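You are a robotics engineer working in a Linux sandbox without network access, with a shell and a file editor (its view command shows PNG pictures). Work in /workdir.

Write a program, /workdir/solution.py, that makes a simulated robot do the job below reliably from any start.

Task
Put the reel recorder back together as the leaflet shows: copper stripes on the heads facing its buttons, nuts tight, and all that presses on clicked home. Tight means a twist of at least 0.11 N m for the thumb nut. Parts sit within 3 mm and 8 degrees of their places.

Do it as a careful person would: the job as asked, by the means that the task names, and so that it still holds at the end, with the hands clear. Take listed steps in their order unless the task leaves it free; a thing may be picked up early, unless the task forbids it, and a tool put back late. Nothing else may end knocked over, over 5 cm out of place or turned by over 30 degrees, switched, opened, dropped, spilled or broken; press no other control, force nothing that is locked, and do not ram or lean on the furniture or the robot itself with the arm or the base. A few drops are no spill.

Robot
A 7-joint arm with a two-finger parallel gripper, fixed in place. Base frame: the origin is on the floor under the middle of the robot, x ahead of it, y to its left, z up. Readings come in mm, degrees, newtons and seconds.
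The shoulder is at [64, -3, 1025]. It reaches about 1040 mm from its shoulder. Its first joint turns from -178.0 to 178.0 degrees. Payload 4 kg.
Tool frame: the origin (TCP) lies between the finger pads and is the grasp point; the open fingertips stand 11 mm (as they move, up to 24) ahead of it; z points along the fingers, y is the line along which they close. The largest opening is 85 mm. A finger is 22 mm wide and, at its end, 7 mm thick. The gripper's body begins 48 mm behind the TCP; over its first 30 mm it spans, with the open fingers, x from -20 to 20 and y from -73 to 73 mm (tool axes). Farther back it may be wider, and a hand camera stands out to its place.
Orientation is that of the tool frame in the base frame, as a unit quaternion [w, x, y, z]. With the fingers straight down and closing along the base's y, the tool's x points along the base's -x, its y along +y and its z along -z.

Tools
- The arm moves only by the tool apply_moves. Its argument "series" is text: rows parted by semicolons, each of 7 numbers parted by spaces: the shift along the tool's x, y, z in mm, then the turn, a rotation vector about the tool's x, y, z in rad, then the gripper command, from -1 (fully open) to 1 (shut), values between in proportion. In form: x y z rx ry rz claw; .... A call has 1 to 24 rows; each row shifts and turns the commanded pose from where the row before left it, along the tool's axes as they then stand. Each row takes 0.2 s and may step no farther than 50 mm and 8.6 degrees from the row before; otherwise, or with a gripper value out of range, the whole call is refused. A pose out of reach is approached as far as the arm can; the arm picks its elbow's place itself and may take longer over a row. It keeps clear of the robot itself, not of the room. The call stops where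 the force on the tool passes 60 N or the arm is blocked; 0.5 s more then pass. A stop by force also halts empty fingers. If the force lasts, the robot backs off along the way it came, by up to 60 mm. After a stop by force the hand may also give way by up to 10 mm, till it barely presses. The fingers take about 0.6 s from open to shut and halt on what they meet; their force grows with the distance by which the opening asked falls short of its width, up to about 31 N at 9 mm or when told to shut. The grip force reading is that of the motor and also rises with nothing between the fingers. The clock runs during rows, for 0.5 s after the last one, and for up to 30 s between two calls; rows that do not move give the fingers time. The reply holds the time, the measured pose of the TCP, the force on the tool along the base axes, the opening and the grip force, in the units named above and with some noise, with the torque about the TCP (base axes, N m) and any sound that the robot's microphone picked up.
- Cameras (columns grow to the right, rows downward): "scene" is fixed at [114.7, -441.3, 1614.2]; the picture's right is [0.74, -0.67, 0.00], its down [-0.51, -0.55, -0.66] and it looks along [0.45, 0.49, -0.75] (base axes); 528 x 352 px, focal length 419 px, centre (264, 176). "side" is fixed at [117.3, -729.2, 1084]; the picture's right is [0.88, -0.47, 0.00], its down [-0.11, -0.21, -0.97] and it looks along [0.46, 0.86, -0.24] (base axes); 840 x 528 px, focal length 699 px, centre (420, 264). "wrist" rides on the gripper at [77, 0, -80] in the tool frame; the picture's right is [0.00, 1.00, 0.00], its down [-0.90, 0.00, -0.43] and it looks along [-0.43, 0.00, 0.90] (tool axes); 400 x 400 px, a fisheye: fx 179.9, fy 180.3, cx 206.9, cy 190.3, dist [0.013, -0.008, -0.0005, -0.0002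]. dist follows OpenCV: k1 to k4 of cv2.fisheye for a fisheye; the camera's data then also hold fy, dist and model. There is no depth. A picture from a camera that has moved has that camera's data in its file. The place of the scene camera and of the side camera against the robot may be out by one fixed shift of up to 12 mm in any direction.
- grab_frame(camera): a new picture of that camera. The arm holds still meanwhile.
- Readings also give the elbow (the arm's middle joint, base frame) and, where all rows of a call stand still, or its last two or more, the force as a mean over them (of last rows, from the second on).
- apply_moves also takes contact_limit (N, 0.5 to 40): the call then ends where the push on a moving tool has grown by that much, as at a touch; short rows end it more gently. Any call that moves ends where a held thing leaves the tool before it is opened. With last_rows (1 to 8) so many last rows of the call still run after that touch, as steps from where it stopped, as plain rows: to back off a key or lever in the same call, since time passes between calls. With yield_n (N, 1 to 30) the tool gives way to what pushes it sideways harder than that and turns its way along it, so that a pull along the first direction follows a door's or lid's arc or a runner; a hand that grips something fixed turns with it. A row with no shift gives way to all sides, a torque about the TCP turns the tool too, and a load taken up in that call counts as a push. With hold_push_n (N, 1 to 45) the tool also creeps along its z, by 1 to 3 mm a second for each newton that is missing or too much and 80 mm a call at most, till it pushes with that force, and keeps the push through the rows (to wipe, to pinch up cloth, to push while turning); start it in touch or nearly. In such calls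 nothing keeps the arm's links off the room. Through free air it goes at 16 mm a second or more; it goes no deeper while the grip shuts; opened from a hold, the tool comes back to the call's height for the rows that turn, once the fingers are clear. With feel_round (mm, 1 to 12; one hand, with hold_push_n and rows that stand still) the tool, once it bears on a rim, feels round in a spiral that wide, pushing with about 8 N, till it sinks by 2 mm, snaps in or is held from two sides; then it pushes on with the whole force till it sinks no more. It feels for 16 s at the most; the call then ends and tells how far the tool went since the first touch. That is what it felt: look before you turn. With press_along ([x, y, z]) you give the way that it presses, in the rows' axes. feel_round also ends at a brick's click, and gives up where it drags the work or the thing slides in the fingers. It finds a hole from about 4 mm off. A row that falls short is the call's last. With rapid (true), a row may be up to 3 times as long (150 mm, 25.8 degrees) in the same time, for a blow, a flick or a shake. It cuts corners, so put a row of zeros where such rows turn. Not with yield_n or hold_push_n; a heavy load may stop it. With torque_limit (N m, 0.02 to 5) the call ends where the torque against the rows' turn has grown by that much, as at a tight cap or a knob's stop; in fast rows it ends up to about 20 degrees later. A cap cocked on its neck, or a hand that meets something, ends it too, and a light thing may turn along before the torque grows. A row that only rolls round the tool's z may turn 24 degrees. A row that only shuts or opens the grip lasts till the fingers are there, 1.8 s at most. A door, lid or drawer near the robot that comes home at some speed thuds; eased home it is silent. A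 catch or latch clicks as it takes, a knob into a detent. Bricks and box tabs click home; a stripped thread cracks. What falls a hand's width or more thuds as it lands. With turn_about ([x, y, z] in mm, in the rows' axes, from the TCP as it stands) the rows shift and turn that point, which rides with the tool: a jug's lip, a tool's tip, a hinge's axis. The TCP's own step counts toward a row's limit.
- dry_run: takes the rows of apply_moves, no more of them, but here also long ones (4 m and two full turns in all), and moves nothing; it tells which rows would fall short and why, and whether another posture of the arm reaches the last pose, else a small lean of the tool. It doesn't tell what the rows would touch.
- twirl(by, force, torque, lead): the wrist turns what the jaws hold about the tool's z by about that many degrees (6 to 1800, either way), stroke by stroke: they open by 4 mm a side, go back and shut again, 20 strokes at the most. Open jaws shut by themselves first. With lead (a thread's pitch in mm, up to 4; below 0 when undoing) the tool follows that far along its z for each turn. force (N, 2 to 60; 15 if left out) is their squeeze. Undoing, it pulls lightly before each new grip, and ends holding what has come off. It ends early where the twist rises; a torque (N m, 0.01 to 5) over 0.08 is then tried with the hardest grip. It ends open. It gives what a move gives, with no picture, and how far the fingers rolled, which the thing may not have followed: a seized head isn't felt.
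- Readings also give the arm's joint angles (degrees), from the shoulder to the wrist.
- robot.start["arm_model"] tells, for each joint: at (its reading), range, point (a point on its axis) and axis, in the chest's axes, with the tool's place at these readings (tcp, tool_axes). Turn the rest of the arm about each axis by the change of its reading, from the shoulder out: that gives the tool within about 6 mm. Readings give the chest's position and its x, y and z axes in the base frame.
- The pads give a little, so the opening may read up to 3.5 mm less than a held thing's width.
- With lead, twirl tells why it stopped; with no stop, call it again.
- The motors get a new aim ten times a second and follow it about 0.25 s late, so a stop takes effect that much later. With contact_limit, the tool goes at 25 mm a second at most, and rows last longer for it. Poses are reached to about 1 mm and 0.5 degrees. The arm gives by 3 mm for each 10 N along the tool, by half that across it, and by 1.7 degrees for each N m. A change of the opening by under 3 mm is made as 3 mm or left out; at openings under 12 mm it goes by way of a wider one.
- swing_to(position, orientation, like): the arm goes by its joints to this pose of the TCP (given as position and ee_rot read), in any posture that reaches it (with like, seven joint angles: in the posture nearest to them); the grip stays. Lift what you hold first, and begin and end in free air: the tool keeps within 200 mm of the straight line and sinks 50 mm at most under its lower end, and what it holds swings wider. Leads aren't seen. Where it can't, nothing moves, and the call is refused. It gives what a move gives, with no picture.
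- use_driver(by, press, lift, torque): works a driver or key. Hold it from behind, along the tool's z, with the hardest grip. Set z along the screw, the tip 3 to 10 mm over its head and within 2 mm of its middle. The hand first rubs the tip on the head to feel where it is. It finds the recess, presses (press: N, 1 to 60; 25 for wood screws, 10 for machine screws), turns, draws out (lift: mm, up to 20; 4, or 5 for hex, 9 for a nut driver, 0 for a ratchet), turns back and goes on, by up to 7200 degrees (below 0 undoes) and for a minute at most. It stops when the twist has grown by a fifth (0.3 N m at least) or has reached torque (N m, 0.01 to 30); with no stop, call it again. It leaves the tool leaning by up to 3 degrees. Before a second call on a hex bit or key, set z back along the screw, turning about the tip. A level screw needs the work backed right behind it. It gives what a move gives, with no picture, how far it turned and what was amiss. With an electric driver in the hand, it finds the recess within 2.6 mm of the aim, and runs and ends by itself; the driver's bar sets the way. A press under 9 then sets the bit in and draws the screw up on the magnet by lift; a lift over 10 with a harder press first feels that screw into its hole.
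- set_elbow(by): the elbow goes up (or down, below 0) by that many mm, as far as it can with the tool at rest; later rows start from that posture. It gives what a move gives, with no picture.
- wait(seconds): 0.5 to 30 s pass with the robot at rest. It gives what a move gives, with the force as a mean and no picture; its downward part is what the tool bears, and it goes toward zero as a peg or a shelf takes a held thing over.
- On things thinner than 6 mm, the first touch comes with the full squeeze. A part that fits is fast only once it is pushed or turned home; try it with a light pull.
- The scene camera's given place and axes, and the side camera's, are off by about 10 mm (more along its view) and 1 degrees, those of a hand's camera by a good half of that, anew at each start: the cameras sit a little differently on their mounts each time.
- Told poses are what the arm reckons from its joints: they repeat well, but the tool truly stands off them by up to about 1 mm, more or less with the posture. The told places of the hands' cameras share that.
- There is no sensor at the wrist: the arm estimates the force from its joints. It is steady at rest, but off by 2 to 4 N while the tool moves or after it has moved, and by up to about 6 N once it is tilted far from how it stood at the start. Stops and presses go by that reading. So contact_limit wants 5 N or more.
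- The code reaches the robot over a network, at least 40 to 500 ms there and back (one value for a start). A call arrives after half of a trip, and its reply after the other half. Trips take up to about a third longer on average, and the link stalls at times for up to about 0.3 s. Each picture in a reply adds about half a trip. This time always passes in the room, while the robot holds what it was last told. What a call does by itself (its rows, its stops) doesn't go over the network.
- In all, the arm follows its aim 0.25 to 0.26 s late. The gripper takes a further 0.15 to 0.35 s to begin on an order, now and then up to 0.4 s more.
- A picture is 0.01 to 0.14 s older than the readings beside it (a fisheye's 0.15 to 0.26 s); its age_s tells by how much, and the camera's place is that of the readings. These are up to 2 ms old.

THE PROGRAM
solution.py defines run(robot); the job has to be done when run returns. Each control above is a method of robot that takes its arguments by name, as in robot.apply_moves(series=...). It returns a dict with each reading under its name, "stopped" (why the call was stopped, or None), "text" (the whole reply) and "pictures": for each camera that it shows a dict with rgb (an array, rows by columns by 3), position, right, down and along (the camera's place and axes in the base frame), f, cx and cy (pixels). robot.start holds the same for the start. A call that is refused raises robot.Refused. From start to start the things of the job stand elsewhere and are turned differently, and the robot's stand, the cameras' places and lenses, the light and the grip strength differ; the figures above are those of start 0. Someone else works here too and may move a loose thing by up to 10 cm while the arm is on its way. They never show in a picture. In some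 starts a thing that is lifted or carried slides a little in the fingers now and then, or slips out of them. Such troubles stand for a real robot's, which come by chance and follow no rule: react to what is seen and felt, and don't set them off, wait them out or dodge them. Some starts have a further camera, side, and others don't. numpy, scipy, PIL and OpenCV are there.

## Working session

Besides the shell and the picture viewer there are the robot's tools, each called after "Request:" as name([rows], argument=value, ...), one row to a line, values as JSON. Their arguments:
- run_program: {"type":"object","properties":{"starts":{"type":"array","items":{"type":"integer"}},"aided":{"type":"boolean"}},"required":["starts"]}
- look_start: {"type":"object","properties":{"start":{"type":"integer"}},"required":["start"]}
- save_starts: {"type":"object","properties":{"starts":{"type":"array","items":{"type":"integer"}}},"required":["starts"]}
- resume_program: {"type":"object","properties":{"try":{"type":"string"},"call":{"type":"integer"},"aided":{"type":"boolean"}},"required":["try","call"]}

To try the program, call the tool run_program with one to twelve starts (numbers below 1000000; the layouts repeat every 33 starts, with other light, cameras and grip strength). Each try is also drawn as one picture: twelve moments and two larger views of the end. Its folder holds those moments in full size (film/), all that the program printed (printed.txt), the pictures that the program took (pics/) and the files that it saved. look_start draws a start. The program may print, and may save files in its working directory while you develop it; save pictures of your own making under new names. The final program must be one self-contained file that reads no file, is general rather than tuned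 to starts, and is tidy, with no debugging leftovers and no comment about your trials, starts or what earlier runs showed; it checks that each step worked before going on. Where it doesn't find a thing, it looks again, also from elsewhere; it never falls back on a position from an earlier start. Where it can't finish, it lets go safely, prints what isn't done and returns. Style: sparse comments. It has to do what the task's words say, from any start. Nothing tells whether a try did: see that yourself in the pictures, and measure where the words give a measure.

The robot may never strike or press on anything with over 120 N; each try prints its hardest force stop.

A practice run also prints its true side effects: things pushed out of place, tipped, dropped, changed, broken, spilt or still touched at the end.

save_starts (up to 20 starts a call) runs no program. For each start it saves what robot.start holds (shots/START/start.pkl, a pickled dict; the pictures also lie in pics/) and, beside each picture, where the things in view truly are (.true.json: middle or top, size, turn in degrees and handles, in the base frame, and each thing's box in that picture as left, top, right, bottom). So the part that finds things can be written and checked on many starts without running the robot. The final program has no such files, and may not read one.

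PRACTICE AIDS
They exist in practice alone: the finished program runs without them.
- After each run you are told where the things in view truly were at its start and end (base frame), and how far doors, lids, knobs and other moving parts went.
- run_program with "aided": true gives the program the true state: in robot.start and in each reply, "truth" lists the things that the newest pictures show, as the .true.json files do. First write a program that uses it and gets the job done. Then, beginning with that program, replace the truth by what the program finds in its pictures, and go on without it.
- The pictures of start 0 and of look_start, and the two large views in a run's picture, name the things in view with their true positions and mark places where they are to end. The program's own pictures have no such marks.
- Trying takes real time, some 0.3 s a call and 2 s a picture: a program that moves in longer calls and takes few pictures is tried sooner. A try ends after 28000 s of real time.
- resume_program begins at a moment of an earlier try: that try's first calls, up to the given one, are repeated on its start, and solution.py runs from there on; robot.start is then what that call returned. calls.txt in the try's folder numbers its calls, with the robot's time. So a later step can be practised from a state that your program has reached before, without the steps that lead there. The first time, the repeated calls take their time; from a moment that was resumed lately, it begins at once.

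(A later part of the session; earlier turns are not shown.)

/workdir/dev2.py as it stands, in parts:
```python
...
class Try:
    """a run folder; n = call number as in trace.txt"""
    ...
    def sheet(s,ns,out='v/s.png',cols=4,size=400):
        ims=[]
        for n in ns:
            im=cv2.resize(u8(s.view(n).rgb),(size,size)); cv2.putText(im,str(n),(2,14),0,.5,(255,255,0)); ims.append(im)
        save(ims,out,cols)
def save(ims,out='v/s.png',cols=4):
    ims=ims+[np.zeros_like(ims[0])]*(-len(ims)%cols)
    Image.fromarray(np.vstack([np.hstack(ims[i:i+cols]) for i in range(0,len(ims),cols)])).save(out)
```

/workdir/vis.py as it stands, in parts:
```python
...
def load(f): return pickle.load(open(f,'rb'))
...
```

```bash
cd /workdir && cat src/b_view.py src/c_parts.py
```

```text
# ---------------------------------------------------------------- the camera

def sample(image, pixels, outside=0.0):
    """Bilinear values of an image at pixel positions (..., 2)."""
    q = np.asarray(pixels, np.float32)
    rows = q.reshape(-1, q.shape[-2], 2)
    values = [cv2.remap(image, rows[i:i + 30000], None, cv2.INTER_LINEAR, borderValue=(outside,) * 4)
              for i in range(0, len(rows), 30000)]
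    return np.concatenate(values).reshape(q.shape[:-1] + image.shape[2:])


def told_pose(picture):
    axes = np.array([picture['right'], picture['down'], picture['along']], float).T
    return Pose(np.array(picture['position'], float), Rotation.from_matrix(axes).as_matrix())


class View:
    """A wrist picture. error corrects the told camera: shift (3), turn (3), focal length, centre (2), distortion."""

    def __init__(self, picture, mount, opening, error):
        self.picture, self.opening = picture, opening
        self.rgb = np.asarray(picture['rgb'], np.float32)
        self.told = told_pose(picture)
        self.tool = self.told @ mount.inverse
        self.correct(error)
        self.mask_gripper(3 if error.any() else 14)

    def correct(self, error):
        picture = self.picture
        self.camera = self.told @ Pose(error[:3], spin(error[3:6] / 100))
        self.focal = np.array([picture['f'], picture.get('fy', picture['f'])]) * (1 + error[6] / 100)
        self.centre = np.array([picture['cx'], picture['cy']]) + error[7:9]
        self.dist = np.array(picture['dist'], float) + [error[9] / 100, 0, 0, 0]

    def project(self, points):
        q = (np.asarray(points, float) - self.camera.p) @ self.camera.R
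        r = np.hypot(q[..., 0], q[..., 1]) + 1e-9
        theta = np.arctan2(r, q[..., 2])
        t, k = np.minimum(theta, 1.4) ** 2, self.dist
        bent = theta * (1 + t * (k[0] + t * (k[1] + t * (k[2] + t * k[3]))))
        return self.centre + self.focal * q[..., :2] * (bent / r)[..., None]

    def mask_gripper(self, margin):
        free = (ndimage.grey_closing(self.rgb.max(2), 5) > 8).astype(np.uint8)
        circle = np.zeros_like(free)
        cv2.circle(circle, tuple(int(c) for c in self.centre), min(free.shape) // 2 - 2, 1, -1)
        free &= circle
        for piece in gripper_pieces(round(self.opening))[:7]:
            cv2.fillConvexPoly(free, cv2.convexHull(np.round(self.project(self.tool @ piece)).astype(np.int32)), 0)
        disc = cv2.getStructuringElement(cv2.MORPH_ELLIPSE, (2 * margin + 1,) * 2)
        self.free = cv2.erode(free, disc).astype(np.float32)

    def hide(self, clouds):
        for cloud in clouds:
            hull = cv2.convexHull(np.round(self.project(cloud)).astype(np.int32))
            cv2.fillConvexPoly(self.free, hull, 0)
            cv2.polylines(self.free, [hull], True, 0, 3)

    def lookup(self, points):
        """Colours at points in space, and how far they are unhidden by the gripper."""
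        pixels = self.project(points)
        return sample(self.rgb, pixels), sample(self.free, pixels)


def plan_grid(frame, half, step, height=0.0):
    """A grid of points on a plane; rows run along the frame's y, columns along its x."""
    x, y = np.meshgrid(*[np.arange(-h, h + step / 2, step) for h in half])
    return frame @ np.stack([x, y, np.full_like(x, height)], -1)


# ---------------------------------------------------------------- deck and board

# Deck frame: origin in the middle of the top plate, x to the right of one who faces the buttons.
DECK_HEIGHT, DECK_HALF, PLATE_HALF = 75.0, (150.0, 117.5), (145.0, 112.5)
BOARD_HEIGHT, BOARD_HALF, MAT_HALF = 9.0, (460.0, 180.0), (452.0, 172.0)
RED_SQUARE, GREEN_SQUARE = (-25.5, 1.5, -112.5, -85.7), (12.5, 39.5, -112.5, -85.7)
BLACK_SEAT, GREY_SEAT = (-44, -22, -60.1, -40.1), (-8, 14, -60.1, -40.1)


def outline(box, step, inward, sides='lrfb'):
    """Rows (x, y, outward x, outward y, r, g, b) round a rectangle; inward weighs the colours that rise inside."""
    x0, x1, y0, y1 = box
    xs, ys = [np.linspace(a + 3, b - 3, int((b - a) / step)) for a, b in ((x0, x1), (y0, y1))]
    rows = {'l': [(x0, y, -1, 0) for y in ys], 'r': [(x1, y, 1, 0) for y in ys],
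            'f': [(x, y0, 0, -1) for x in xs], 'b': [(x, y1, 0, 1) for x in xs]}
    return np.array([row + inward for side in sides for row in rows[side]], float)


def centred(half):
    return -half[0], half[0], -half[1], half[1]


DECK_EDGES = np.vstack([outline(centred(PLATE_HALF), 6, (0.5, 0.3, 0.2)),
                        outline(RED_SQUARE, 3, (0, -0.6, -0.4), 'lrb'), outline(GREEN_SQUARE, 3, (-0.6, 0, -0.4), 'lrb'),
                        outline(BLACK_SEAT, 3, (-0.3, -0.4, -0.3), 'rfb'), outline(GREY_SEAT, 3, (-0.5, -0.5, 0), 'lfb')])
BOARD_EDGES = outline(centred(MAT_HALF), 10, (-0.9, 0.1, 0.2))


def find_edges(view, frame, edges, span):
    """Where the edges show, within span pixels of their expected places: points, pixels, normals."""
    local = np.c_[edges[:, :2], np.zeros(len(edges))]
    outward = np.c_[edges[:, 2:4], np.zeros(len(edges))]
    start = view.project(frame @ local)
    along = unit(view.project(frame @ (local + np.cross(outward, UP))) - start)
    normal = along[:, ::-1] * [1, -1]
    normal *= np.sign(((view.project(frame @ (local + outward)) - start) * normal).sum(1))[:, None]
    steps = np.arange(-span - 1, span + 1.01, 0.25)
    pixels = start[:, None] + steps[None, :, None] * normal[:, None]
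    profile = (sample(view.rgb, pixels) * edges[:, None, 4:]).sum(2)
    fall = -ndimage.gaussian_filter1d(profile, 3, axis=1, order=1, mode='nearest')
    best = fall.argmax(1).clip(1, len(steps) - 2)
    a, b, c = [fall[np.arange(len(edges)), best + i] for i in (-1, 0, 1)]
    offset = steps[best] + 0.125 * (a - c) / np.minimum(a - 2 * b + c, -1e-6)
    good = (abs(offset) < span) & (b > 0.7) & (sample(view.free, pixels).min(1) > 0.5)
    return local[good], (start + offset[:, None] * normal)[good], normal[good]


def fit_outline(views, frame, edges, spans, error=None, free_height=False, near=None):
    """Fits a flat frame to its edges, and the camera's error too where one is given.

    With near, the frame is only nudged to suit the edges round that place in it.
    Returns the frame, the error and the number of edge points that agree."""
    x = np.r_[frame.p, frame.yaw, np.zeros(10) if error is None else error]
    free = np.array([True, True, free_height, True] + [error is not None] * 10)
    loose = [1e3] * 4 if near is None else [1, 1, 1, 0.1]
    slack = np.array(loose + [6, 6, 12, 1.5, 1.5, 1.5, 1, 2, 2, 1])[free]
    prior = np.r_[x[:4], np.zeros(10)][free]

    def apply(values):
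        x[free] = values
        if error is not None:
            for view in views:
                view.correct(x[4:])
        return flat(*x[:4])

    def misfit(values, found):
        now = apply(values)
        return [((view.project(now @ local) - pixels) * normal).sum(1)
                for view, (local, pixels, normal) in zip(views, found)]

    for span in spans:
        found = [find_edges(view, flat(*x[:4]), edges, span) for view in views]
        local = np.vstack([f[0] for f in found])
        weight = 1 if near is None else 1 / np.hypot(1, np.linalg.norm(local[:, :2] - near, axis=1) / 100)
        values = least_squares(lambda v: np.r_[np.concatenate(misfit(v, found)) * weight, (v - prior) / slack],
                               x[free], loss='cauchy', f_scale=max(0.25, span / 8)).x
        agree = int((abs(np.concatenate(misfit(values, found))) < 0.7).sum())
    return flat(*x[:4]), x[4:].copy(), agree


def overhead(views, frame, half, step):
    """The views merged into one picture of a plane."""
    grid = plan_grid(frame, half, step)
    total, weight = 0.0, 1e-6
    for view in views:
        rgb, free = view.lookup(grid)
        total, weight = total + rgb * free[..., None], weight + free[..., None]
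    return (total / weight).astype(np.float32)


def match_pattern(image, paint, half, step, yaws):
    """The best place of a painted pattern in an overhead picture: score, x, y (from its middle), yaw."""
    best = (-np.inf, 0, 0, 0)
    for yaw in yaws:
        grid = plan_grid(flat(0, 0, 0, -yaw), (half, half), step)
        pattern = paint(grid[..., 0], grid[..., 1]).astype(np.float32)
        _, score, _, (column, row) = cv2.minMaxLoc(cv2.matchTemplate(image, pattern, cv2.TM_CCORR))
        offset = (np.array(pattern.shape[:2]) - image.shape[:2]) / 2 + (row, column)
        best = max(best, (score, offset[1] * step, offset[0] * step, yaw))
    return best


def inside(x, y, box, margin=0.0):
    return (x > box[0] - margin) & (x < box[1] + margin) & (y > box[2] - margin) & (y < box[3] + margin)


def paint_board(x, y):
    green = inside(x, y, centred(MAT_HALF))
    return np.where(green, 1.0, -3.0 * inside(x, y, centred(MAT_HALF), 25))


def paint_deck(x, y):
    plate = inside(x, y, centred(PLATE_HALF))
    red, green = inside(x, y, RED_SQUARE), inside(x, y, GREEN_SQUARE)
    cream = np.where(plate & ~red & ~green, 1.0, -3.0 * inside(x, y, centred(PLATE_HALF), 12))
    return np.dstack([cream, 12.0 * (red * 1.0 - green)])


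def spot_board(views, middle):
    """A first guess of the board's frame in wide views; its y axis points away from the robot."""
    frame = Pose(middle, np.eye(3))
    red, green, blue = np.moveaxis(overhead(views, frame, (950, 1100), 6) + 8, -1, 0)
    greenness = np.clip((green / np.maximum(red, blue) - 1.08) * 10, -0.5, 1).astype(np.float32)
    _, x, y, yaw = match_pattern(greenness, paint_board, 522, 6, np.arange(-180, 0, 2.0))
    return flat(middle[0] + x, middle[1] + y, middle[2], yaw)


def spot_deck(views, board):
    """A first guess of the deck's frame."""
    frame = board.shifted(UP * DECK_HEIGHT)
    image = overhead(views, frame, (600, 330), 3)
    red, green, blue = np.moveaxis(image + 8, -1, 0)
    bright = image.min(2) / np.percentile(image.min(2), 95)
    features = np.dstack([np.clip(bright * 4 - 2.2, -1, 1), np.clip(np.log(red / green) * 2, -1, 1)])
    _, x, y, yaw = match_pattern(features.astype(np.float32), paint_deck, 201, 3, np.arange(0, 360, 3.0))
    return frame @ flat(x, y, 0, yaw)


# ---------------------------------------------------------------- the parts

# A colour is (log red/green, log blue/green, log brightness), with the mat's brightness as zero.
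MAT, TABLE, BORDER, PLATE, WALL, ROOM, PRINT = range(7)
BACKDROPS = np.array([(-0.2, -0.24, 0.0), (0.21, -0.42, 0.25), (0.14, -0.33, 0.39),
                      (0.0, -0.15, 0.62), (-0.4, 0.05, -0.55), (0.0, -0.1, 0.2), (0.0, -0.15, 0.3)], np.float32)
# Mean colour and its spread where a surface faces the light, then where it is turned away.
MATERIALS = {
    'black': [(0.02, -0.06, -0.48), (0.04, 0.045, 0.18), (0.0, -0.2, -0.9), (0.12, 0.09, 0.33)],
    'rubber': [(0.03, -0.1, -0.78), (0.06, 0.09, 0.2), (-0.03, -0.18, -1.25), (0.11, 0.1, 0.36)],
    'grey': [(-0.01, -0.03, 0.08), (0.03, 0.035, 0.14), (-0.03, -0.09, -0.55), (0.05, 0.05, 0.25)],
    'cream': [(0.07, -0.25, 0.55), (0.03, 0.04, 0.13), (0.06, -0.29, 0.0), (0.055, 0.04, 0.22)],
    'teal': [(-0.2, 0.0, 0.05), (0.06, 0.035, 0.17), (-0.24, -0.06, -0.44), (0.08, 0.07, 0.24)],
    'red': [(0.83, -0.09, -0.1), (0.23, 0.05, 0.27), (0.75, -0.2, -0.55), (0.3, 0.08, 0.28)],
    'green': [(-0.42, -0.41, -0.16), (0.085, 0.06, 0.16), (-0.43, -0.45, -0.65), (0.12, 0.08, 0.27)],
    'stripe': [(0.0, -0.05, 0.59), (0.05, 0.035, 0.26), (0.0, -0.1, 0.3), (0.1, 0.1, 0.3)],
    'hole': [(0.15, -0.6, -1.3), (0.18, 0.55, 0.5), (0.15, -0.5, -1.2), (0.2, 0.5, 0.45)],
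    'chrome': [(0.01, -0.05, 0.66), (0.03, 0.035, 0.3), (-0.06, -0.23, -0.2), (0.2, 0.11, 0.32)],
    'brass': [(0.24, -0.97, 0.05), (0.06, 0.22, 0.35), (0.25, -1.05, -0.55), (0.11, 0.42, 0.42)],
    'copper': [(0.4, -0.55, 0.1), (0.12, 0.2, 0.3), (0.25, -0.62, -0.62), (0.17, 0.2, 0.25)],
}
METALS = ('chrome', 'brass', 'copper')
# How a mark stands out from the face that bears it; the product with a difference in colour is 1 at the threshold.
MARKS = {'copper': (3.2, -3.2, 0), 'brass': (3.2, -3.2, 0), 'hole': (0, 0, -6), 'stripe': (10, 0, 0)}


@dataclass(eq=False)
class Kind:
    """A sort of part: a cylinder or a box with round edges, its origin in the middle, z toward its top."""
    name: str
    size: tuple
    round: bool
    edge: float
    paint: object
    symmetry: int = 0
    two_faced: bool = False

    def __post_init__(self):
        self.half = np.array(self.size) / 2
        self.radius = np.linalg.norm(self.half[::2] if self.round else self.half)
        self.body = self.paint(0, self.half[1], 0, self.half[1])

    @lru_cache(None)
    def surface(self, count):
        """Even samples of the outside: points, normals, materials, and the area of each."""
        (a, b, c), faces = self.half, []
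        total = 2 * np.pi * a * (a + 2 * c) if self.round else 8 * (a * b + b * c + a * c)

        def lattice(area):
            i = np.arange(int(count * area / total)) + 0.5
            return i / len(i), i * 0.6180339887 % 1

        if self.round:
            s, t = lattice(4 * np.pi * a * c)
            faces.append(np.c_[a * np.cos(2 * np.pi * t), a * np.sin(2 * np.pi * t), c * (2 * s - 1)])
            s, t = lattice(np.pi * a * a)
            disc = a * np.sqrt(s)[:, None] * np.c_[np.cos(2 * np.pi * t), np.sin(2 * np.pi * t)]
            faces += [np.c_[disc, np.full(len(disc), z)] for z in (c, -c)]
        else:
            for axis, side in product(range(3), (1, -1)):
                s, t = lattice(4 * a * b * c / self.half[axis])
                faces.append(np.insert(np.c_[2 * s - 1, 2 * t - 1], axis, side, axis=1) * self.half)
        points = np.vstack(faces)
        core = np.clip(points, self.edge - self.half, self.half - self.edge)
        if self.round:
            core[:, :2] = unit(points[:, :2]) * np.minimum(np.hypot(*points[:, :2].T), a - self.edge)[:, None]
        normals = unit(points - core)
        points = core + normals * self.edge
        materials = np.array([self.paint(x, y, z, np.hypot(x, y)) for x, y, z in points])
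        solid = materials != ''
        return points[solid].astype(np.float32), normals[solid].astype(np.float32), materials[solid], total / count

    @property
    def cloud(self):
        return self.surface(int(self.radius ** 2 * 3))[0]

    @lru_cache(None)
    def marked_faces(self):
        """For each flat face that bears a mark: its normal, the mark's points and contrast, and the other points."""
        points, normals, materials, _ = self.surface(int(self.radius ** 2 * 8))
        faces = []
        for normal in np.vstack([np.eye(3), -np.eye(3)]):
            face = normals @ normal > 0.9
            mark, plain = face & (materials != self.body), face & (materials == self.body)
            if mark.sum() > 12:
                faces.append((normal, points[mark], MARKS[materials[mark][0]], points[plain]))
        return faces

    @lru_cache(None)
    def creases(self):
        """Points on the edges between faces, and their normals."""
        points, normals, _, _ = self.surface(3000)
        slant = abs(normals[:, 2]) if self.round else abs(normals).max(1)
        on_edge = (slant > 0.4) & (slant < 0.92)
        return points[on_edge], normals[on_edge]

    @property
    def twins(self):
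        """The turns that change the marks' places but hardly the outline."""
        if self.symmetry == 1:
            return Rotation.create_group('O').as_matrix()
        return np.array([np.eye(3), turn('x', 180)])

    def like(self, pose, other):
        """Of all poses that look the same, the one turned most like the other."""
        if self.symmetry:
            turns = [pose.R @ turn('z', yaw) for yaw in range(0, 360, 360 // self.symmetry)]
            return Pose(pose.p, max(turns, key=lambda R: (R * other.R).sum()))
        top = pose.R[:, 2] * (-1 if self.two_faced and pose.R[:, 2] @ other.R[:, 2] < 0 else 1)
        return Pose(pose.p, align(other.R[:, 2], top) @ other.R)


def paint_head(body):
    return lambda x, y, z, r: 'copper' if abs(x) < 3.2 and y < -3.5 and z > -6 else body


def paint_reel(flange):
    return lambda x, y, z, r: 'hole' if r < 4.2 else '' if 23 < r < 52 and abs(x) > r / 2 else flange


ERASE_HEAD = Kind('erase head', (20, 18, 20), False, 2.5, paint_head('black'), 1)
PLAY_HEAD = Kind('play head', (20, 18, 20), False, 2.5, paint_head('chrome'), 1)
COVER = Kind('head cover', (80, 36, 26), False, 2.5,
             lambda x, y, z, r: 'stripe' if abs(x) < 31 and abs(y) < 3 and z > 0 else 'teal', 2)
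GUIDE = Kind('guide roller', (18, 18, 12), True, 0.5, lambda x, y, z, r: 'hole' if r < 3.2 else 'brass', 0, True)
PINCH = Kind('pinch roller', (24, 24, 12), True, 1.0,
             lambda x, y, z, r: 'hole' if r < 3.2 else 'brass' if r < 5.8 else 'rubber', 0, True)
NUT = Kind('thumb nut', (22, 22, 12), True, 1.0, lambda x, y, z, r: 'hole' if r < 3.2 and z < 0 else 'chrome')
REEL_TABLE = Kind('reel table', (46, 46, 10), True, 0.8, lambda x, y, z, r: 'hole' if r < 4.2 else 'black', 0, True)
FULL_REEL = Kind('full reel', (127, 127, 12), True, 0.3, paint_reel('red'), 2, True)
EMPTY_REEL = Kind('empty reel', (127, 127, 12), True, 0.3, paint_reel('chrome'), 2, True)
KEEPER = Kind('reel keeper', (20, 20, 20), True, 1.5, lambda x, y, z, r: 'hole' if r < 4.2 and z < 0 else 'grey')
RED_CAP = Kind('red cap', (23, 23, 14), False, 2.5, lambda x, y, z, r: 'hole' if r < 5 and z < 0 else 'red', 4)
GREEN_CAP = Kind('green cap', (23, 23, 14), False, 2.5, lambda x, y, z, r: 'hole' if r < 5 and z < 0 else 'green', 4)
KNOB = Kind('knob', (24, 24, 17), True, 1.5,
            lambda x, y, z, r: 'brass' if r < 8 and z > 0 else 'hole' if r < 3.2 else 'cream')
LOOK_ALIKES = (ERASE_HEAD, PLAY_HEAD, PINCH, NUT, KEEPER)
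STAND = Kind("reel's stand", (29, 29, 17), True, 0.5, lambda x, y, z, r: 'cream')

# The leaflet's order: the part, and the place of its foot in the deck's frame.
STEPS = [(ERASE_HEAD, (-33, -50, 0)), (PLAY_HEAD, (3, -50, 0)), (COVER, (-15, -50, 0)),
         (GUIDE, (-115, -43, 4)), (GUIDE, (115, -43, 4)), (PINCH, (60, -60, 4)),
         (NUT, (-115, -43, 16.5)), (NUT, (115, -43, 16.5)), (NUT, (60, -60, 16.5)),
         (REEL_TABLE, (-70, 45, 0)), (REEL_TABLE, (70, 45, 0)), (FULL_REEL, (-70, 45, 10)), (EMPTY_REEL, (70, 45, 10)),
         (KEEPER, (-70, 45, 22)), (KEEPER, (70, 45, 22)), (RED_CAP, (-12, -99, 0)), (GREEN_CAP, (26, -99, 0)),
         (KNOB, (-118, -95, 0)), (KNOB, (-73, -95, 0))]


@dataclass(eq=False)
class Part:
    kind: Kind
    pose: Pose
    score: float = 0.0
    match: float = 0.0
    sure: bool = False
    views: tuple = ()

    @property
    def cloud(self):
        return self.pose @ self.kind.cloud
```

```bash
cd /workdir && cat src/f_seeing.py; cat build.sh; ls src_dev; cat src_dev/full.py
```

```text
# ---------------------------------------------------------------- seeing parts

LEAST_MATCH = 0.3


def tones(rgb):
    logs = np.log(rgb + 6)
    return np.stack([logs[..., 0] - logs[..., 1], logs[..., 2] - logs[..., 1], logs.mean(-1)], -1)


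def likelihood(deviation, spread):
    """The log likelihood of a colour, with heavy tails and a floor for colours that nothing explains."""
    density = (1 + ((deviation / spread) ** 2).sum(-1) / 8) ** -5.5 / (14 * np.prod(spread, -1))
    return np.log(density + 0.08)


class Glimpse:
    """What a view shows round one spot, as a small pinhole picture weighed against the bare table."""

    def __init__(self, view, terrain, centre, half, step, others, wide=False):
        self.view, self.half = view, int(half / step)
        self.range = np.linalg.norm(centre - view.camera.p)
        self.camera = Pose(view.camera.p, align(view.camera.R[:, 2], centre - view.camera.p) @ view.camera.R)
        self.focal, self.weight = self.range / step, (view.focal[0] / self.range) ** 2
        rays = plan_grid(Pose(np.zeros(3), self.camera.R), (self.half, self.half), 1, self.focal)
        rgb, self.free = view.lookup(view.camera.p + rays)
        self.colour = tones(rgb) - terrain.tint(view)
        behind = terrain.backdrop(view.camera.p, rays)
        expected, room = BACKDROPS[behind], behind == ROOM
        self.free[behind == PRINT] = 0
        if not wide and centre[2] < terrain.deck.p[2] - 20:
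            self.free[crosses(view.camera.p, rays, terrain.deck, 0, centred(np.add(DECK_HALF, 1)))] = 0
        if room.any():
            expected[room] = np.median(self.colour[room], 0)
        blur = self.range / view.focal[0] / step
        expected = cv2.GaussianBlur(expected, (0, 0), blur)
        deviation = self.colour - expected
        plain = (np.linalg.norm(deviation[..., :2], axis=-1) < 0.08) & (self.free > 0.5) & ~room
        light = np.r_[np.median(deviation[plain, :2], 0), np.percentile(deviation[plain, 2], 60)] if plain.mean() > 0.05 else 0
        self.colour, deviation = np.float32(self.colour - light), deviation - light
        change = cv2.morphologyEx(expected, cv2.MORPH_GRADIENT, np.ones((2 * int(blur + 1) + 1,) * 2))
        shadow = np.clip(-deviation[..., 2:], 0, 1)
        spread = [0.04, 0.04, 0.12] + 0.35 * change + shadow * [0.07, 0.07, 0.3] + room[..., None] * [0.05, 0.05, 0.3]
        self.bare = np.float32(likelihood(deviation, spread))
        self.ignore(other for other in others if np.linalg.norm(other.pose.p - centre) < other.kind.radius + 2 * half)

    def ignore(self, parts):
        for part in parts:
            cv2.fillConvexPoly(self.free, cv2.convexHull(np.round(self.project(part.cloud)).astype(np.int32)), 0)
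        self.stacks = {}

    def project(self, points):
        local = self.camera.inverse @ points
        return local[..., :2] * self.focal / np.maximum(local[..., 2:], 10) + self.half

    def evidence(self, material):
        """Per pixel, how much likelier the lit and the unlit material are than the bare table."""
        lit, lit_spread, unlit, unlit_spread = np.float32(MATERIALS[material])
        odds = np.dstack([likelihood(self.colour - lit, lit_spread), likelihood(self.colour - unlit, unlit_spread)])
        odds = np.maximum(odds, odds[..., ::-1] - 2) - self.bare[..., None]
        if material == 'chrome':
            odds[..., 1] = np.logaddexp(odds[..., 1], 0) - 0.4
        return 3 * np.tanh(odds / 4) * self.free[..., None]

    def signs(self, material):
        return np.maximum(self.evidence(material)[..., 0], 0)

    def score(self, kind, places, turns, count):
        """The evidence for a part at each of many poses."""
        points, normals, materials, area = kind.surface(count)
        names, index = np.unique(materials, return_inverse=True)
        key, size = tuple(names), 2 * self.half + 1
        if key not in self.stacks:
            self.stacks[key] = np.vstack([self.evidence(name) for name in names])
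        offset = ((places - self.camera.p) @ self.camera.R).astype(np.float32)
        local = (self.camera.R.T @ turns).astype(np.float32) @ points.T + offset[..., None]
        scale = np.float32(self.focal) / local[:, 2]
        column, row = [np.clip(local[:, i] * scale + self.half, 0, size - 1) for i in (0, 1)]
        odds = cv2.remap(self.stacks[key], column, row + (index * size).astype(np.float32), cv2.INTER_LINEAR)
        to_eye = unit(self.camera.p - places).astype(np.float32)
        facing = (to_eye[:, None] @ turns.astype(np.float32))[:, 0] @ normals.T
        upward = turns[:, 2].astype(np.float32) @ normals.T
        mirrored = 2 * facing * upward - to_eye[:, 2:]
        lit = np.clip(np.where(np.isin(names, METALS)[index], 2 * mirrored + 0.3, 1.3 * upward - 0.1), 0, 1)
        return (np.maximum(facing, 0) * (odds[..., 1] + lit * (odds[..., 0] - odds[..., 1]))).sum(1) * area * self.weight

    def marks(self, kind, pose):
        """The pixels that show a part's marks where a pose has them, less those that do not."""
        total = 0.0
        for normal, mark, contrast, plain in kind.marked_faces():
            facing = pose.R @ normal @ unit(self.camera.p - pose.p)
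            if facing > 0.25:
                on_mark, on_plain = self.project(pose @ mark), self.project(pose @ plain)
                ground = np.median(sample(self.colour, on_plain), 0)
                shown = np.clip((sample(self.colour, on_mark) - ground) @ contrast - 1, -1, 1)
                total += facing * shown @ sample(self.free, on_mark)
        return total * kind.surface(int(kind.radius ** 2 * 8))[3] * self.weight

    def crispness(self, kind, pose):
        """The share of a part's edges that the picture shows as edges."""
        points, normals = kind.creases()
        pixels = self.project(pose @ points)
        seen = sample(self.free, pixels) * (normals @ pose.R.T @ unit(self.camera.p - pose.p) > -0.1)
        slopes = np.gradient(cv2.GaussianBlur(self.colour, (0, 0), 0.7), axis=(0, 1))
        steepness = np.square(slopes).sum((0, 3)) * (self.focal / self.view.focal[0] / 0.06) ** 2
        return np.tanh(sample(np.float32(steepness), pixels)) @ seen / (seen.sum() + 1)

    def spill(self, kind, pose):
        """How far the part's colour goes on beyond its outline."""
        outside = np.ones(self.free.shape, np.uint8)
        cv2.fillConvexPoly(outside, cv2.convexHull(np.round(self.project(pose @ kind.cloud)).astype(np.int32)), 0)
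        away = cv2.distanceTransform(outside, cv2.DIST_L2, 3) * self.range / self.focal
        ring = (away > 3) & (away < 9)
        return self.signs(kind.body)[ring].sum() / (self.free[ring].sum() + 20)

    def area(self, kind, pose):
        """How much of a part is in the picture."""
        points, normals, _, area = kind.surface(300)
        facing = np.maximum(normals @ pose.R.T @ unit(self.camera.p - pose.p), 0)
        return facing @ sample(self.free, self.project(pose @ points)) * area * self.weight


def match(kind, pose, glimpse):
    """The mean evidence per pixel for a part at a pose."""
    return glimpse.score(kind, pose.p[None], pose.R[None], 600)[0] / (glimpse.area(kind, pose) + 20)


def climb(value, places, turns, spread, rounds, rng, keep=8, brood=120):
    """Random search for the poses of highest value; spread holds the first shifts (3) and turns (3)."""
    values = value(places, turns)
    for shrink in np.geomspace(1, 0.2, rounds):
        best = np.argsort(-values)[:keep]
        parents = rng.choice(best, brood)
        change = rng.normal(size=(brood, 6)) * spread * shrink * rng.choice([0, 0.4, 1, 1], (brood, 6))
        young = places[parents] + change[:, :3], spin(np.radians(change[:, 3:])) @ turns[parents]
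        values = np.r_[values[best], value(*young)]
        places, turns = np.vstack([places[best], young[0]]), np.vstack([turns[best], young[1]])
    best = values.argmax()
    return values[best], Pose(places[best], turns[best])


def orient(kind, pose, glimpses, terrain):
    """Of the poses with one outline, the one that the marks speak for: its evidence, its lead over the next, the pose."""
    # A part that has toppled off the board has its top away from it.
    local = terrain.board.inverse @ pose.p
    likely = UP + 0.5 * unit(terrain.board.R @ (local - np.clip(local, (-430, -150, -99), (430, 150, 99))))
    options = []
    for twin in pose.R @ kind.twins:
        shifts = [] if kind.two_faced else [(0, 0, 0), *(1.2 * np.eye(3)), *(-1.2 * np.eye(3))]
        shown = [sum(glimpse.marks(kind, Pose(pose.p + shift, twin)) for glimpse in glimpses) for shift in shifts]
        options.append((max(shown, default=0) + 3 * twin[:, 2] @ likely, twin))
    (shown, twin), (next_best, _) = sorted(options, key=lambda option: -option[0])[:2]
    return shown, np.inf if kind.two_faced else shown - next_best, Pose(pose.p, twin)


def fit_part(kind, glimpses, terrain, near, within, detail=1200):
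    """The resting pose near a place that best explains the glimpses."""
    rng = np.random.default_rng(0)
    lifts = (PEDESTAL, 0) if kind in (FULL_REEL, EMPTY_REEL) else (0,)
    standing, lying = [np.eye(3)], [turn('x', 90)] + [turn('x', -90), turn('y', 90), turn('y', -90)] * (not kind.round)
    postures = [(standing, 0, lift, 1.0) for lift in lifts] + [(standing, 22, 0, 0.95)]
    if kind.radius < 20 or not kind.round:
        postures += [(lying, 0, 0, 0.97), ([turn('x', 180)], 0, 0, 0.95), (lying, 15, 0, 0.87)]

    def valuer(lean, lift, count):
        def value(places, turns):
            sunk = terrain.settle(kind, places, turns, lean > 0)
            places[:, 2] += lift
            score = sum(glimpse.score(kind, places, turns, count) for glimpse in glimpses)
            return score - abs(score) * np.clip((sunk - lift) / 20, 0, 0.18 if lean else 0.5)
        return value

    def polish(pose, lean, lift):
        spread = np.array([0.8, 0.8, 0, lean / 6, lean / 6, 7])
        return climb(valuer(lean, lift, detail), pose.p[None], pose.R[None], spread, 6, rng, 4, 60)

    found = []
    for bases, lean, lift, trust in postures:
        count = 200 if kind.round and bases is not lying and not lean else 600
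        turns = spin(rng.uniform(0, 2 * np.pi, (count, 1)) * UP) @ np.array(bases)[rng.integers(len(bases), size=count)]
        turns = spin(np.radians(rng.normal(size=(count, 3)) * [lean, lean, 0])) @ turns
        places = near + rng.uniform(-within, within, (count, 3)) * [1, 1, 0]
        score, pose = climb(valuer(lean, lift, 260), places, turns, np.array([2.5, 2.5, 0, lean / 2, lean / 2, 20]), 6, rng)
        found.append((score * trust, pose, lean, lift, trust))
    found.sort(key=lambda option: -option[0])
    options = []
    for rough, pose, lean, lift, trust in found[:4]:
        if not options or rough > 0.82 * found[0][0]:
            score, pose = polish(pose, lean, lift)
            shown, lead, twin = orient(kind, pose, glimpses, terrain)
            if (twin.R * pose.R).sum() < 2.9:
                score, pose = polish(twin, lean, lift)
            crisp = np.mean([glimpse.crispness(kind, pose) for glimpse in glimpses])
            options.append((score * (trust + 0.4 * crisp) + 3 * shown, score, lead, pose))
    worth, score, lead, pose = max(options, key=lambda option: option[0])
    rivals = [option[0] for option in options if angle(kind.like(option[3], pose).R[:, 2], pose.R[:, 2]) > 25]
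    area = sum(glimpse.area(kind, pose) for glimpse in glimpses)
    score -= 1.5 * area * np.mean([glimpse.spill(kind, pose) for glimpse in glimpses])
    return Part(kind, pose, score, score / (area + 20), lead > 12 and max(rivals, default=0) < 0.93 * worth)


def best_views(views, terrain, point, count):
    """The nearest views that show a point unhidden."""
    ring = point + np.array([level(a) * 10 for a in range(0, 360, 90)])
    clear = [view for view in views if view.lookup(ring)[1].min() > 0.5 and terrain.shows(view.camera.p, point)]
    clear.sort(key=lambda view: np.linalg.norm(view.camera.p - point) * (1 + angle(view.camera.p - point, UP) / 150))
    return clear[:count]


def find_parts(views, terrain, wanted, known):
    """Looks for the wanted kinds all over the views, the big ones first."""
    found, wide = [], []
    for view in views:
        ahead = unit(view.camera.R[:, 2] - UP)
        middle = view.camera.p + ahead * (terrain.board.p[2] - view.camera.p[2]) / ahead[2]
        far = np.linalg.norm(middle - view.camera.p)
        wide.append(Glimpse(view, terrain, middle, 1.5 * far, far / 150, known, wide=True))
    floor = plan_grid(terrain.board.shifted(terrain.board.R[:, 1] * 90), (TABLE_BOX[1] - 30, 300), 3)
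    floor[..., 2] += terrain.ground[terrain.cells(floor)[0]]
    for least, most in ((60, 99), (20, 60), (0, 20)):
        kinds = [kind for kind in wanted if least < kind.radius <= most]
        options = []
        for spot, likely in hot_spots(wide, floor, kinds):
            views_of = best_views(views, terrain, spot, 3)
            half = max(kind.radius for kind in likely) + 20
            glimpses = [Glimpse(view, terrain, spot, half, half / 45, known + found) for view in views_of]
            if glimpses:
                fits = {kind: fit_part(kind, glimpses, terrain, spot, 5 + kind.radius / 6, 600) for kind in likely}
                options.append((fits, sum(glimpse.weight for glimpse in glimpses)))
        chosen = assign(options, kinds)
        for glimpse in wide:
            glimpse.ignore(chosen)
        found += chosen
    return found


def hot_spots(wide, floor, kinds):
    """Places where the colours of these kinds gather, each with the kinds that it may be."""
    heats, peaks = {}, []
    for kind in dict.fromkeys(kinds):
        points = floor + UP * (0.75 * kind.size[2] + PEDESTAL * (kind.radius > 60))
        total, weight = 0.0, 0.05
        for glimpse in wide:
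            pixels = glimpse.project(points)
            near = (200 / np.linalg.norm(points - glimpse.camera.p, axis=-1)) ** 4
            total = total + near * sample(glimpse.signs(kind.body), pixels)
            weight = weight + near * sample(glimpse.free, pixels)
        heat = cv2.GaussianBlur(total / weight, (0, 0), kind.radius / 6)
        heats[kind] = ndimage.maximum_filter(heat, int(kind.radius / 4) * 2 + 1)
        peaks += [(heat[top], top, points[top]) for top in map(tuple, np.argwhere((heat == heats[kind]) & (heat > 0.3)))]
    spots = []
    for _, top, point in sorted(peaks, key=lambda peak: -peak[0]):
        if all(np.linalg.norm((spot - point)[:2]) > 10 for spot, _ in spots):
            spots.append((point, [kind for kind in heats if heats[kind][top] > 0.2]))
    return spots[:2 * len(kinds) + 6]


def assign(options, kinds):
    """Shares the spots out among the kinds so that most is explained and no two parts overlap."""
    gains = np.array([[fits[kind].score / weight if kind in fits and fits[kind].match > LEAST_MATCH else 0
                       for kind in kinds] for fits, weight in options]).reshape(len(options), len(kinds))
    while True:
        pairs = sorted(zip(*linear_sum_assignment(-gains)), key=lambda pair: -gains[pair])
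        parts = [(pair, options[pair[0]][0][kinds[pair[1]]]) for pair in pairs if gains[pair] > 0]
        clashes = [pair for i, (pair, part) in enumerate(parts) for _, other in parts[:i]
                   if np.linalg.norm(part.pose.p - other.pose.p) < 0.75 * (part.kind.half[1] + other.kind.half[1])]
        if not clashes:
            return [part for _, part in parts]
        gains[clashes[0][0], [kind is kinds[clashes[0][1]] for kind in kinds]] = 0
#!/bin/bash
cd /workdir; cat src/*.py > sol.py
if [ -n "$1" ]; then cat sol.py src_dev/log.py src_dev/state.py src_dev/$1.py > solution.py; else cp sol.py solution.py; fi
python3 -c "import solution"
collect1.py
collect2.py
full.py
log.py
state.py
x1.py
x2.py
x3.py
x4.py
x5.py
x6.py

def run(robot):
    robot=Logged(robot)
    try: _final(robot)
    finally: robot.save()
```

```bash
cd /workdir && sed -n '1,30p;88,94p;108,148p' runs/026_start26/trace.txt | cut -c1-150; python3 -W ignore -c "
from dev2 import *
t=Try('026_start25'); print(t.log[461][2]['text'][-420:]); print(len(t.log[461][1]['series'].split(';')),len(t.log[462][1]['series'].split(';')));print(t.log[462][2]['text'][-420:])
t=Try('026_start26'); t.sheet([872,876,879,898],cols=4,size=400)
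"
```

```text
2   unwind [53, 14, 0, 74, 0, 91, 127] [-3, -10, -2, 104, 0, 66, 1]
35 calibrated [-2.   8.5 -1.5  0.7  0.7  1.3 -0.4  0.  -1.3 -0.2] [477.3  37.3 824.5] -89.89
68 search 10 views; missing ['reel table'] min match 0.49
101 search 21 views; missing ['reel table'] min match 0.49
101 == fetch erase head real 279
106   refit 1 erase head p[376.8 358.  759.5] tilt 0 yaw 70 m 1.71
109   refit 2 erase head p[377.  358.  759.5] tilt 0 yaw 68 m 1.71
113 picked erase head p[377.  358.  759.5] tilt 0 yaw 68 m 1.71 w 17.9 held [ 0.   0.  16.8] pitch 0
118 hover shift [-0.1 -0.1] w 17.9
120   touch h 4.9 click False
121   entered True h -0.3 [ 0.1 -0.6] click True F [-1. -1. 10.]
124 == fetch play head real 416
128   refit 1 play head p[305.8  79.4 759.5] tilt 0 yaw 67 m 1.36
131   refit 2 play head p[305.5  79.2 759.5] tilt 0 yaw 66 m 1.44
135 picked play head p[305.5  79.2 759.5] tilt 0 yaw 66 m 1.44 w 19.9 held [ 0.   0.  23.4] pitch 0
141 put down at [444. 386. 783.]
144   refit 1 play head p[443.9 384.7 759.5] tilt 0 yaw 149 m 1.42
147   refit 2 play head p[443.6 384.5 759.5] tilt 0 yaw 148 m 1.49
151 picked play head p[443.6 384.5 759.5] tilt 0 yaw 148 m 1.49 w 17.9 held [ 0.   0.  16.8] pitch 0
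155 hover shift [ 0.5 -0. ] w 17.9
157   touch h 7.4 click False
158   entered True h -0.1 [-0.3  1. ] click True F [-2. -1. 13.]
161 == fetch head cover real 564
164 !! refit Lost the head cover is no longer where it lay
164 !! refit Lost the head cover is no longer where it lay
164 !! fetch Lost the head cover is no longer where it lay
173 search 3 views; missing ['reel table'] min match 0.49
206 search 10 views; missing ['reel table'] min match 0.62
241 search 21 views; missing ['reel table'] min match 0.62
241 == fetch head cover real 688
421 picked thumb nut p[300.8 469.9 755.5] tilt 0 yaw -73 m 2.00 w 22.1 held [ 0.   0.  22.1] pitch 0
423 !! hover Lost it slipped out of the fingers
423 !! fit Lost it slipped out of the fingers
434 search 3 views; missing ['reel table'] min match 1.38
468 search 10 views; missing ['knob'] min match 1.08
501 search 21 views; missing ['knob'] min match 1.08
501 == fetch thumb nut real 2224
551   tighten True the twist at the wrist rose to the torque asked for
559   proud -0.7 click False
559 == fetch reel table real 2807
562 !! refit Lost the reel table is no longer where it lay
562 !! refit Lost the reel table is no longer where it lay
562 !! fetch Lost the reel table is no longer where it lay
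571 search 3 views; missing ['knob'] min match 1.54
605 search 10 views; missing ['reel table', 'knob'] min match 1.50
638 search 21 views; missing ['reel table', 'knob'] min match 1.50
638 == fetch reel table real 2911
642   refit 1 reel table p[ 491.5 -419.1  754.5] tilt 0 yaw -32 m 2.36
645   refit 2 reel table p[ 491.8 -418.8  754.5] tilt 0 yaw -32 m 2.24
649   refit 3 reel table p[ 492.  -418.7  754.5] tilt 0 yaw -32 m 2.25
652   refit 4 reel table p[ 492.  -418.8  754.5] tilt 0 yaw -32 m 2.25
656 picked reel table p[ 492.  -418.8  754.5] tilt 0 yaw -32 m 2.25 w 45.9 held [ 0.   0.  18.1] pitch 0
661 hover shift [ 0.3 -0.5] w 45.9
663   touch h 0.6 click False
663   entered True h 0.6 [0.4 0.3] click False F [-0. -0.  5.]
670   proud -0.9 click False
670 == fetch reel table real 2972
703 search 10 views; missing ['reel table', 'knob'] min match 1.56
736 search 21 views; missing ['reel table', 'knob'] min match 1.56
736 !! fetch Trouble it is nowhere in sight
736 == fetch reel table real 3031
767 search 10 views; missing ['reel table', 'knob'] min match 1.40
802 search 21 views; missing ['reel table', 'knob'] min match 1.40
802 !! fetch Trouble it is nowhere in sight
833 search 10 views; missing ['knob'] min match 0.86
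867 search 21 views; missing ['knob'] min match 0.86
867 == fetch reel table real 3168
872   refit 1 reel table p[552.8 243.5 754.5] tilt 0 yaw 160 m 0.39
876   refit 2 reel table p[549.4 245.4 754.5] tilt 0 yaw 160 m 1.96
879   refit 3 reel table p[549.4 245.2 754.5] tilt 0 yaw 160 m 1.85
882   refit 1 full reel p[542.5 292.7 767.5] tilt 0 yaw 91 m 2.19
885   refit 2 full reel p[542.9 292.2 767.5] tilt 0 yaw 91 m 2.28
889 picked full reel p[542.9 292.2 767.5] tilt 0 yaw 91 m 2.28 w 58.0 held [ 0.   0.  15.5] pitch 0
895 put down at [428. 354. 771.]
898   refit 4 reel table p[549.5 244.9 754.5] tilt 0 yaw 160 m 1.44
901   refit 5 reel table p[549.5 244.8 754.5] tilt 0 yaw 160 m 1.59
905 picked reel table p[549.5 244.8 754.5] tilt 0 yaw 160 m 1.59 w 45.6 held [ 0.   0.  18.1] pitch 0
908 hover shift [-0.1  0.1] w 45.6
: 1196.5
position: [400.0, -287.3, 824.9]
ee_rot: [0.155, 0.951, 0.143, 0.226]
ft_force: [-1.5, 0.1, -0.9]
torque: [0.15, -0.24, -0.01]
gripper_width: 24.4
grasp_force: 0.0
joint angles: [-18.4, 34.1, 40.7, 136.4, -114.8, 36.6, 175.2]
elbow: [284.9, -82.0, 1370.9]
joints allow a turn about the tool's z of: [360.0, 0.0]
chest position: [-0.2, 0.3, 1024.7]
chest axes: [[1.0, 0.0, 0.0], [0.0, 1.0, 0.0], [0.0, 0.0, 1.0]]
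24 9
per_width: 24.4
grasp_force: 0.0
joint angles: [0.3, 94.5, 114.0, 139.5, -109.9, 117.3, 175.3]
elbow: [479.1, -12.1, 985.9]
out of reach, approached as far as the arm can: row 5 (row 5: joint 6, 7 at its end (1 is at the shoulder); short by 3.0 mm and 4.0 degrees)
joints allow a turn about the tool's z of: [360.0, 0.0]
chest position: [-0.2, 0.3, 1024.7]
chest axes: [[1.0, 0.0, 0.0], [0.0, 1.0, 0.0], [0.0, 0.0, 1.0]]
```

View /workdir/v/s.png

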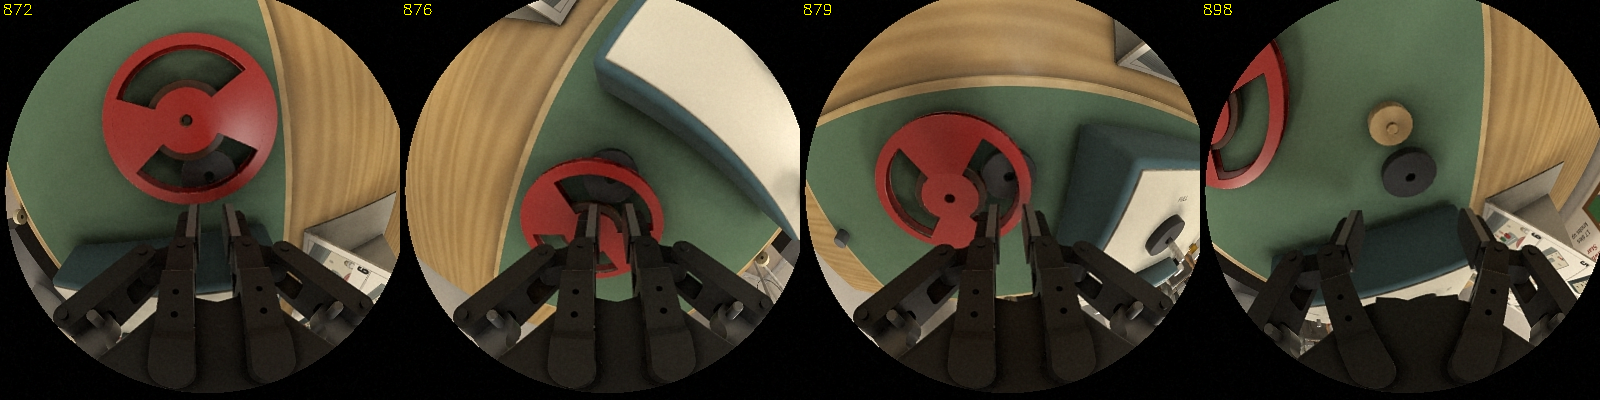

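```bash
cd /workdir && python3 -W ignore -c "
from dev2 import *
for s in range(33):
    f='shots/%d/start.pkl'%s
    if os.path.exists(f):
        p=pickle.load(open(f,'rb'))['pictures']
        print(s,np.round(p['scene']['position']),np.round(p['side']['position']) if 'side' in p else '',end=' | ')
ims=[]
for d in ['023_start1','019_start10','026_start25','026_start28','023_start11','023_start16']:
    fs=sorted(glob.glob('runs/%s/film/*.png'%d))
    if fs:
        im=np.array(Image.open(fs[3]).convert('RGB').resize((510,340))); cv2.putText(im,d,(2,334),0,.5,(255,255,0)); ims.append(im)
save(ims,cols=3)
"; grep -n "knob" runs/026_start26/trace.txt | tail -22 | cut -c1-130
```

```text
0 [ 115. -441. 1614.] [ 117. -729. 1084.] | 1 [ -43.  102. 2179.] [    9. -1051.  1304.] | 2 [ 368. -519. 1639.] [-207. -843. 1414.] | 3 [ 603.  136. 1906.] [-120. -686. 1177.] | 4 [ 271.    0. 1857.] [-175. -914. 1336.] | 5 [ 538.  386. 2186.] [ -97. -831. 1298.] | 6 [ -32. -764. 1476.] [ -238. -1211.  1133.] | 7 [ -48. -752. 1228.] [ 657. -724. 1312.] | 8 [ 493.    8. 2230.] [  21. -877. 1143.] | 9 [-106. -688. 1186.] [  624. -1198.  1410.] | 10 [ 492.   50. 1923.] [  69. -836. 1338.] | 11 [ 575.   -2. 2263.] [  20. -923. 1160.] | 12 [  94.  449. 2171.] [  55. -633. 1300.] | 13 [ 147. -170. 1881.] [ 112. -902. 1245.] | 14 [ 224.  149. 1890.] [  38. -602. 1301.] | 15 [  50. -428. 1661.] [ 268. -789. 1251.] | 16 [ -14.  -58. 2184.] [ -89. -682. 1152.] | 17 [ 470.  188. 2208.] [ -76. -948. 1336.] | 18 [ 629.   79. 1886.] [  39. -723. 1172.] | 19 [  52.  196. 2133.] [  62. -551. 1304.] | 20 [ 640.   36. 1890.] [ -92. -719. 1178.] | 21 [ 238.   54. 1919.] [ 105. -732. 1266.] | 22 [ -69. -682. 1399.] [ 512. -899. 1154.] | 23 [ 454.  325. 1836.] [ -62. -693. 1145.] | 24 [ 191.  -57. 1926.] [-621.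 -301. 1269.] | 25 [  -1.  -90. 2191.] [-198. -600. 1139.] | 26 [ 129. -175. 1845.] [ 212. -848. 1298.] | 27 [ 734.  204. 1882.] [ -76. -627. 1251.] | 28 [ 717.   14. 1912.] [ 103. -824. 1148.] | 29 [ 192. -731. 1428.] [  563. -1204.  1140.] | 30 [  40. -858. 1159.] [ -782. -1209.  1323.] | 31 [ 194.  261. 1864.] [ 185. -602. 1203.] | 32 [ 146.  268. 1830.] [  -5. -641. 1295.] | 116:638 search 21 views; missing ['reel table', 'knob'] min match 1.50
128:703 search 10 views; missing ['reel table', 'knob'] min match 1.56
129:736 search 21 views; missing ['reel table', 'knob'] min match 1.56
132:767 search 10 views; missing ['reel table', 'knob'] min match 1.40
133:802 search 21 views; missing ['reel table', 'knob'] min match 1.40
135:833 search 10 views; missing ['knob'] min match 0.86
136:867 search 21 views; missing ['knob'] min match 0.86
198:1047 == fetch knob real 3672
199:1051   refit 1 knob p[243.2 242.5 752.5] tilt 90 yaw -98 m 1.60
200:1054   refit 2 knob p[243.1 242.1 752.5] tilt 90 yaw -100 m 1.46
201:1058   refit 3 knob p[243.1 242.  752.5] tilt 90 yaw -99 m 1.37
202:1062   refit 4 knob p[243.1 242.1 752.5] tilt 90 yaw -100 m 1.39
203:1066 picked knob p[243.1 242.1 752.5] tilt 90 yaw -100 m 1.39 w 23.5 held [ 0.   0.  23.2] pitch 40
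205:1077   refit 1 knob p[347.3 321.5 758. ] tilt 0 yaw 90 m 2.20
206:1080   refit 2 knob p[347.4 321.3 758. ] tilt 0 yaw 90 m 2.29
207:1084 picked knob p[347.4 321.3 758. ] tilt 0 yaw 90 m 2.29 w 23.5 held [ 0.  0. 17.] pitch 0
211:1093 == fetch knob real 3798
213:1132   refit 1 knob p[248.9 475.1 749. ] tilt 0 yaw 139 m 1.03
214:1136   refit 2 knob p[248.9 475.  749. ] tilt 0 yaw 139 m 1.32
215:1140   refit 3 knob p[249.  475.1 749. ] tilt 0 yaw 139 m 1.53
216:1144   refit 4 knob p[248.8 475.  749. ] tilt 0 yaw 139 m 1.56
217:1148 picked knob p[248.8 475.  749. ] tilt 0 yaw 139 m 1.56 w 24.1 held [ 0.  0. 17.] pitch 0
```

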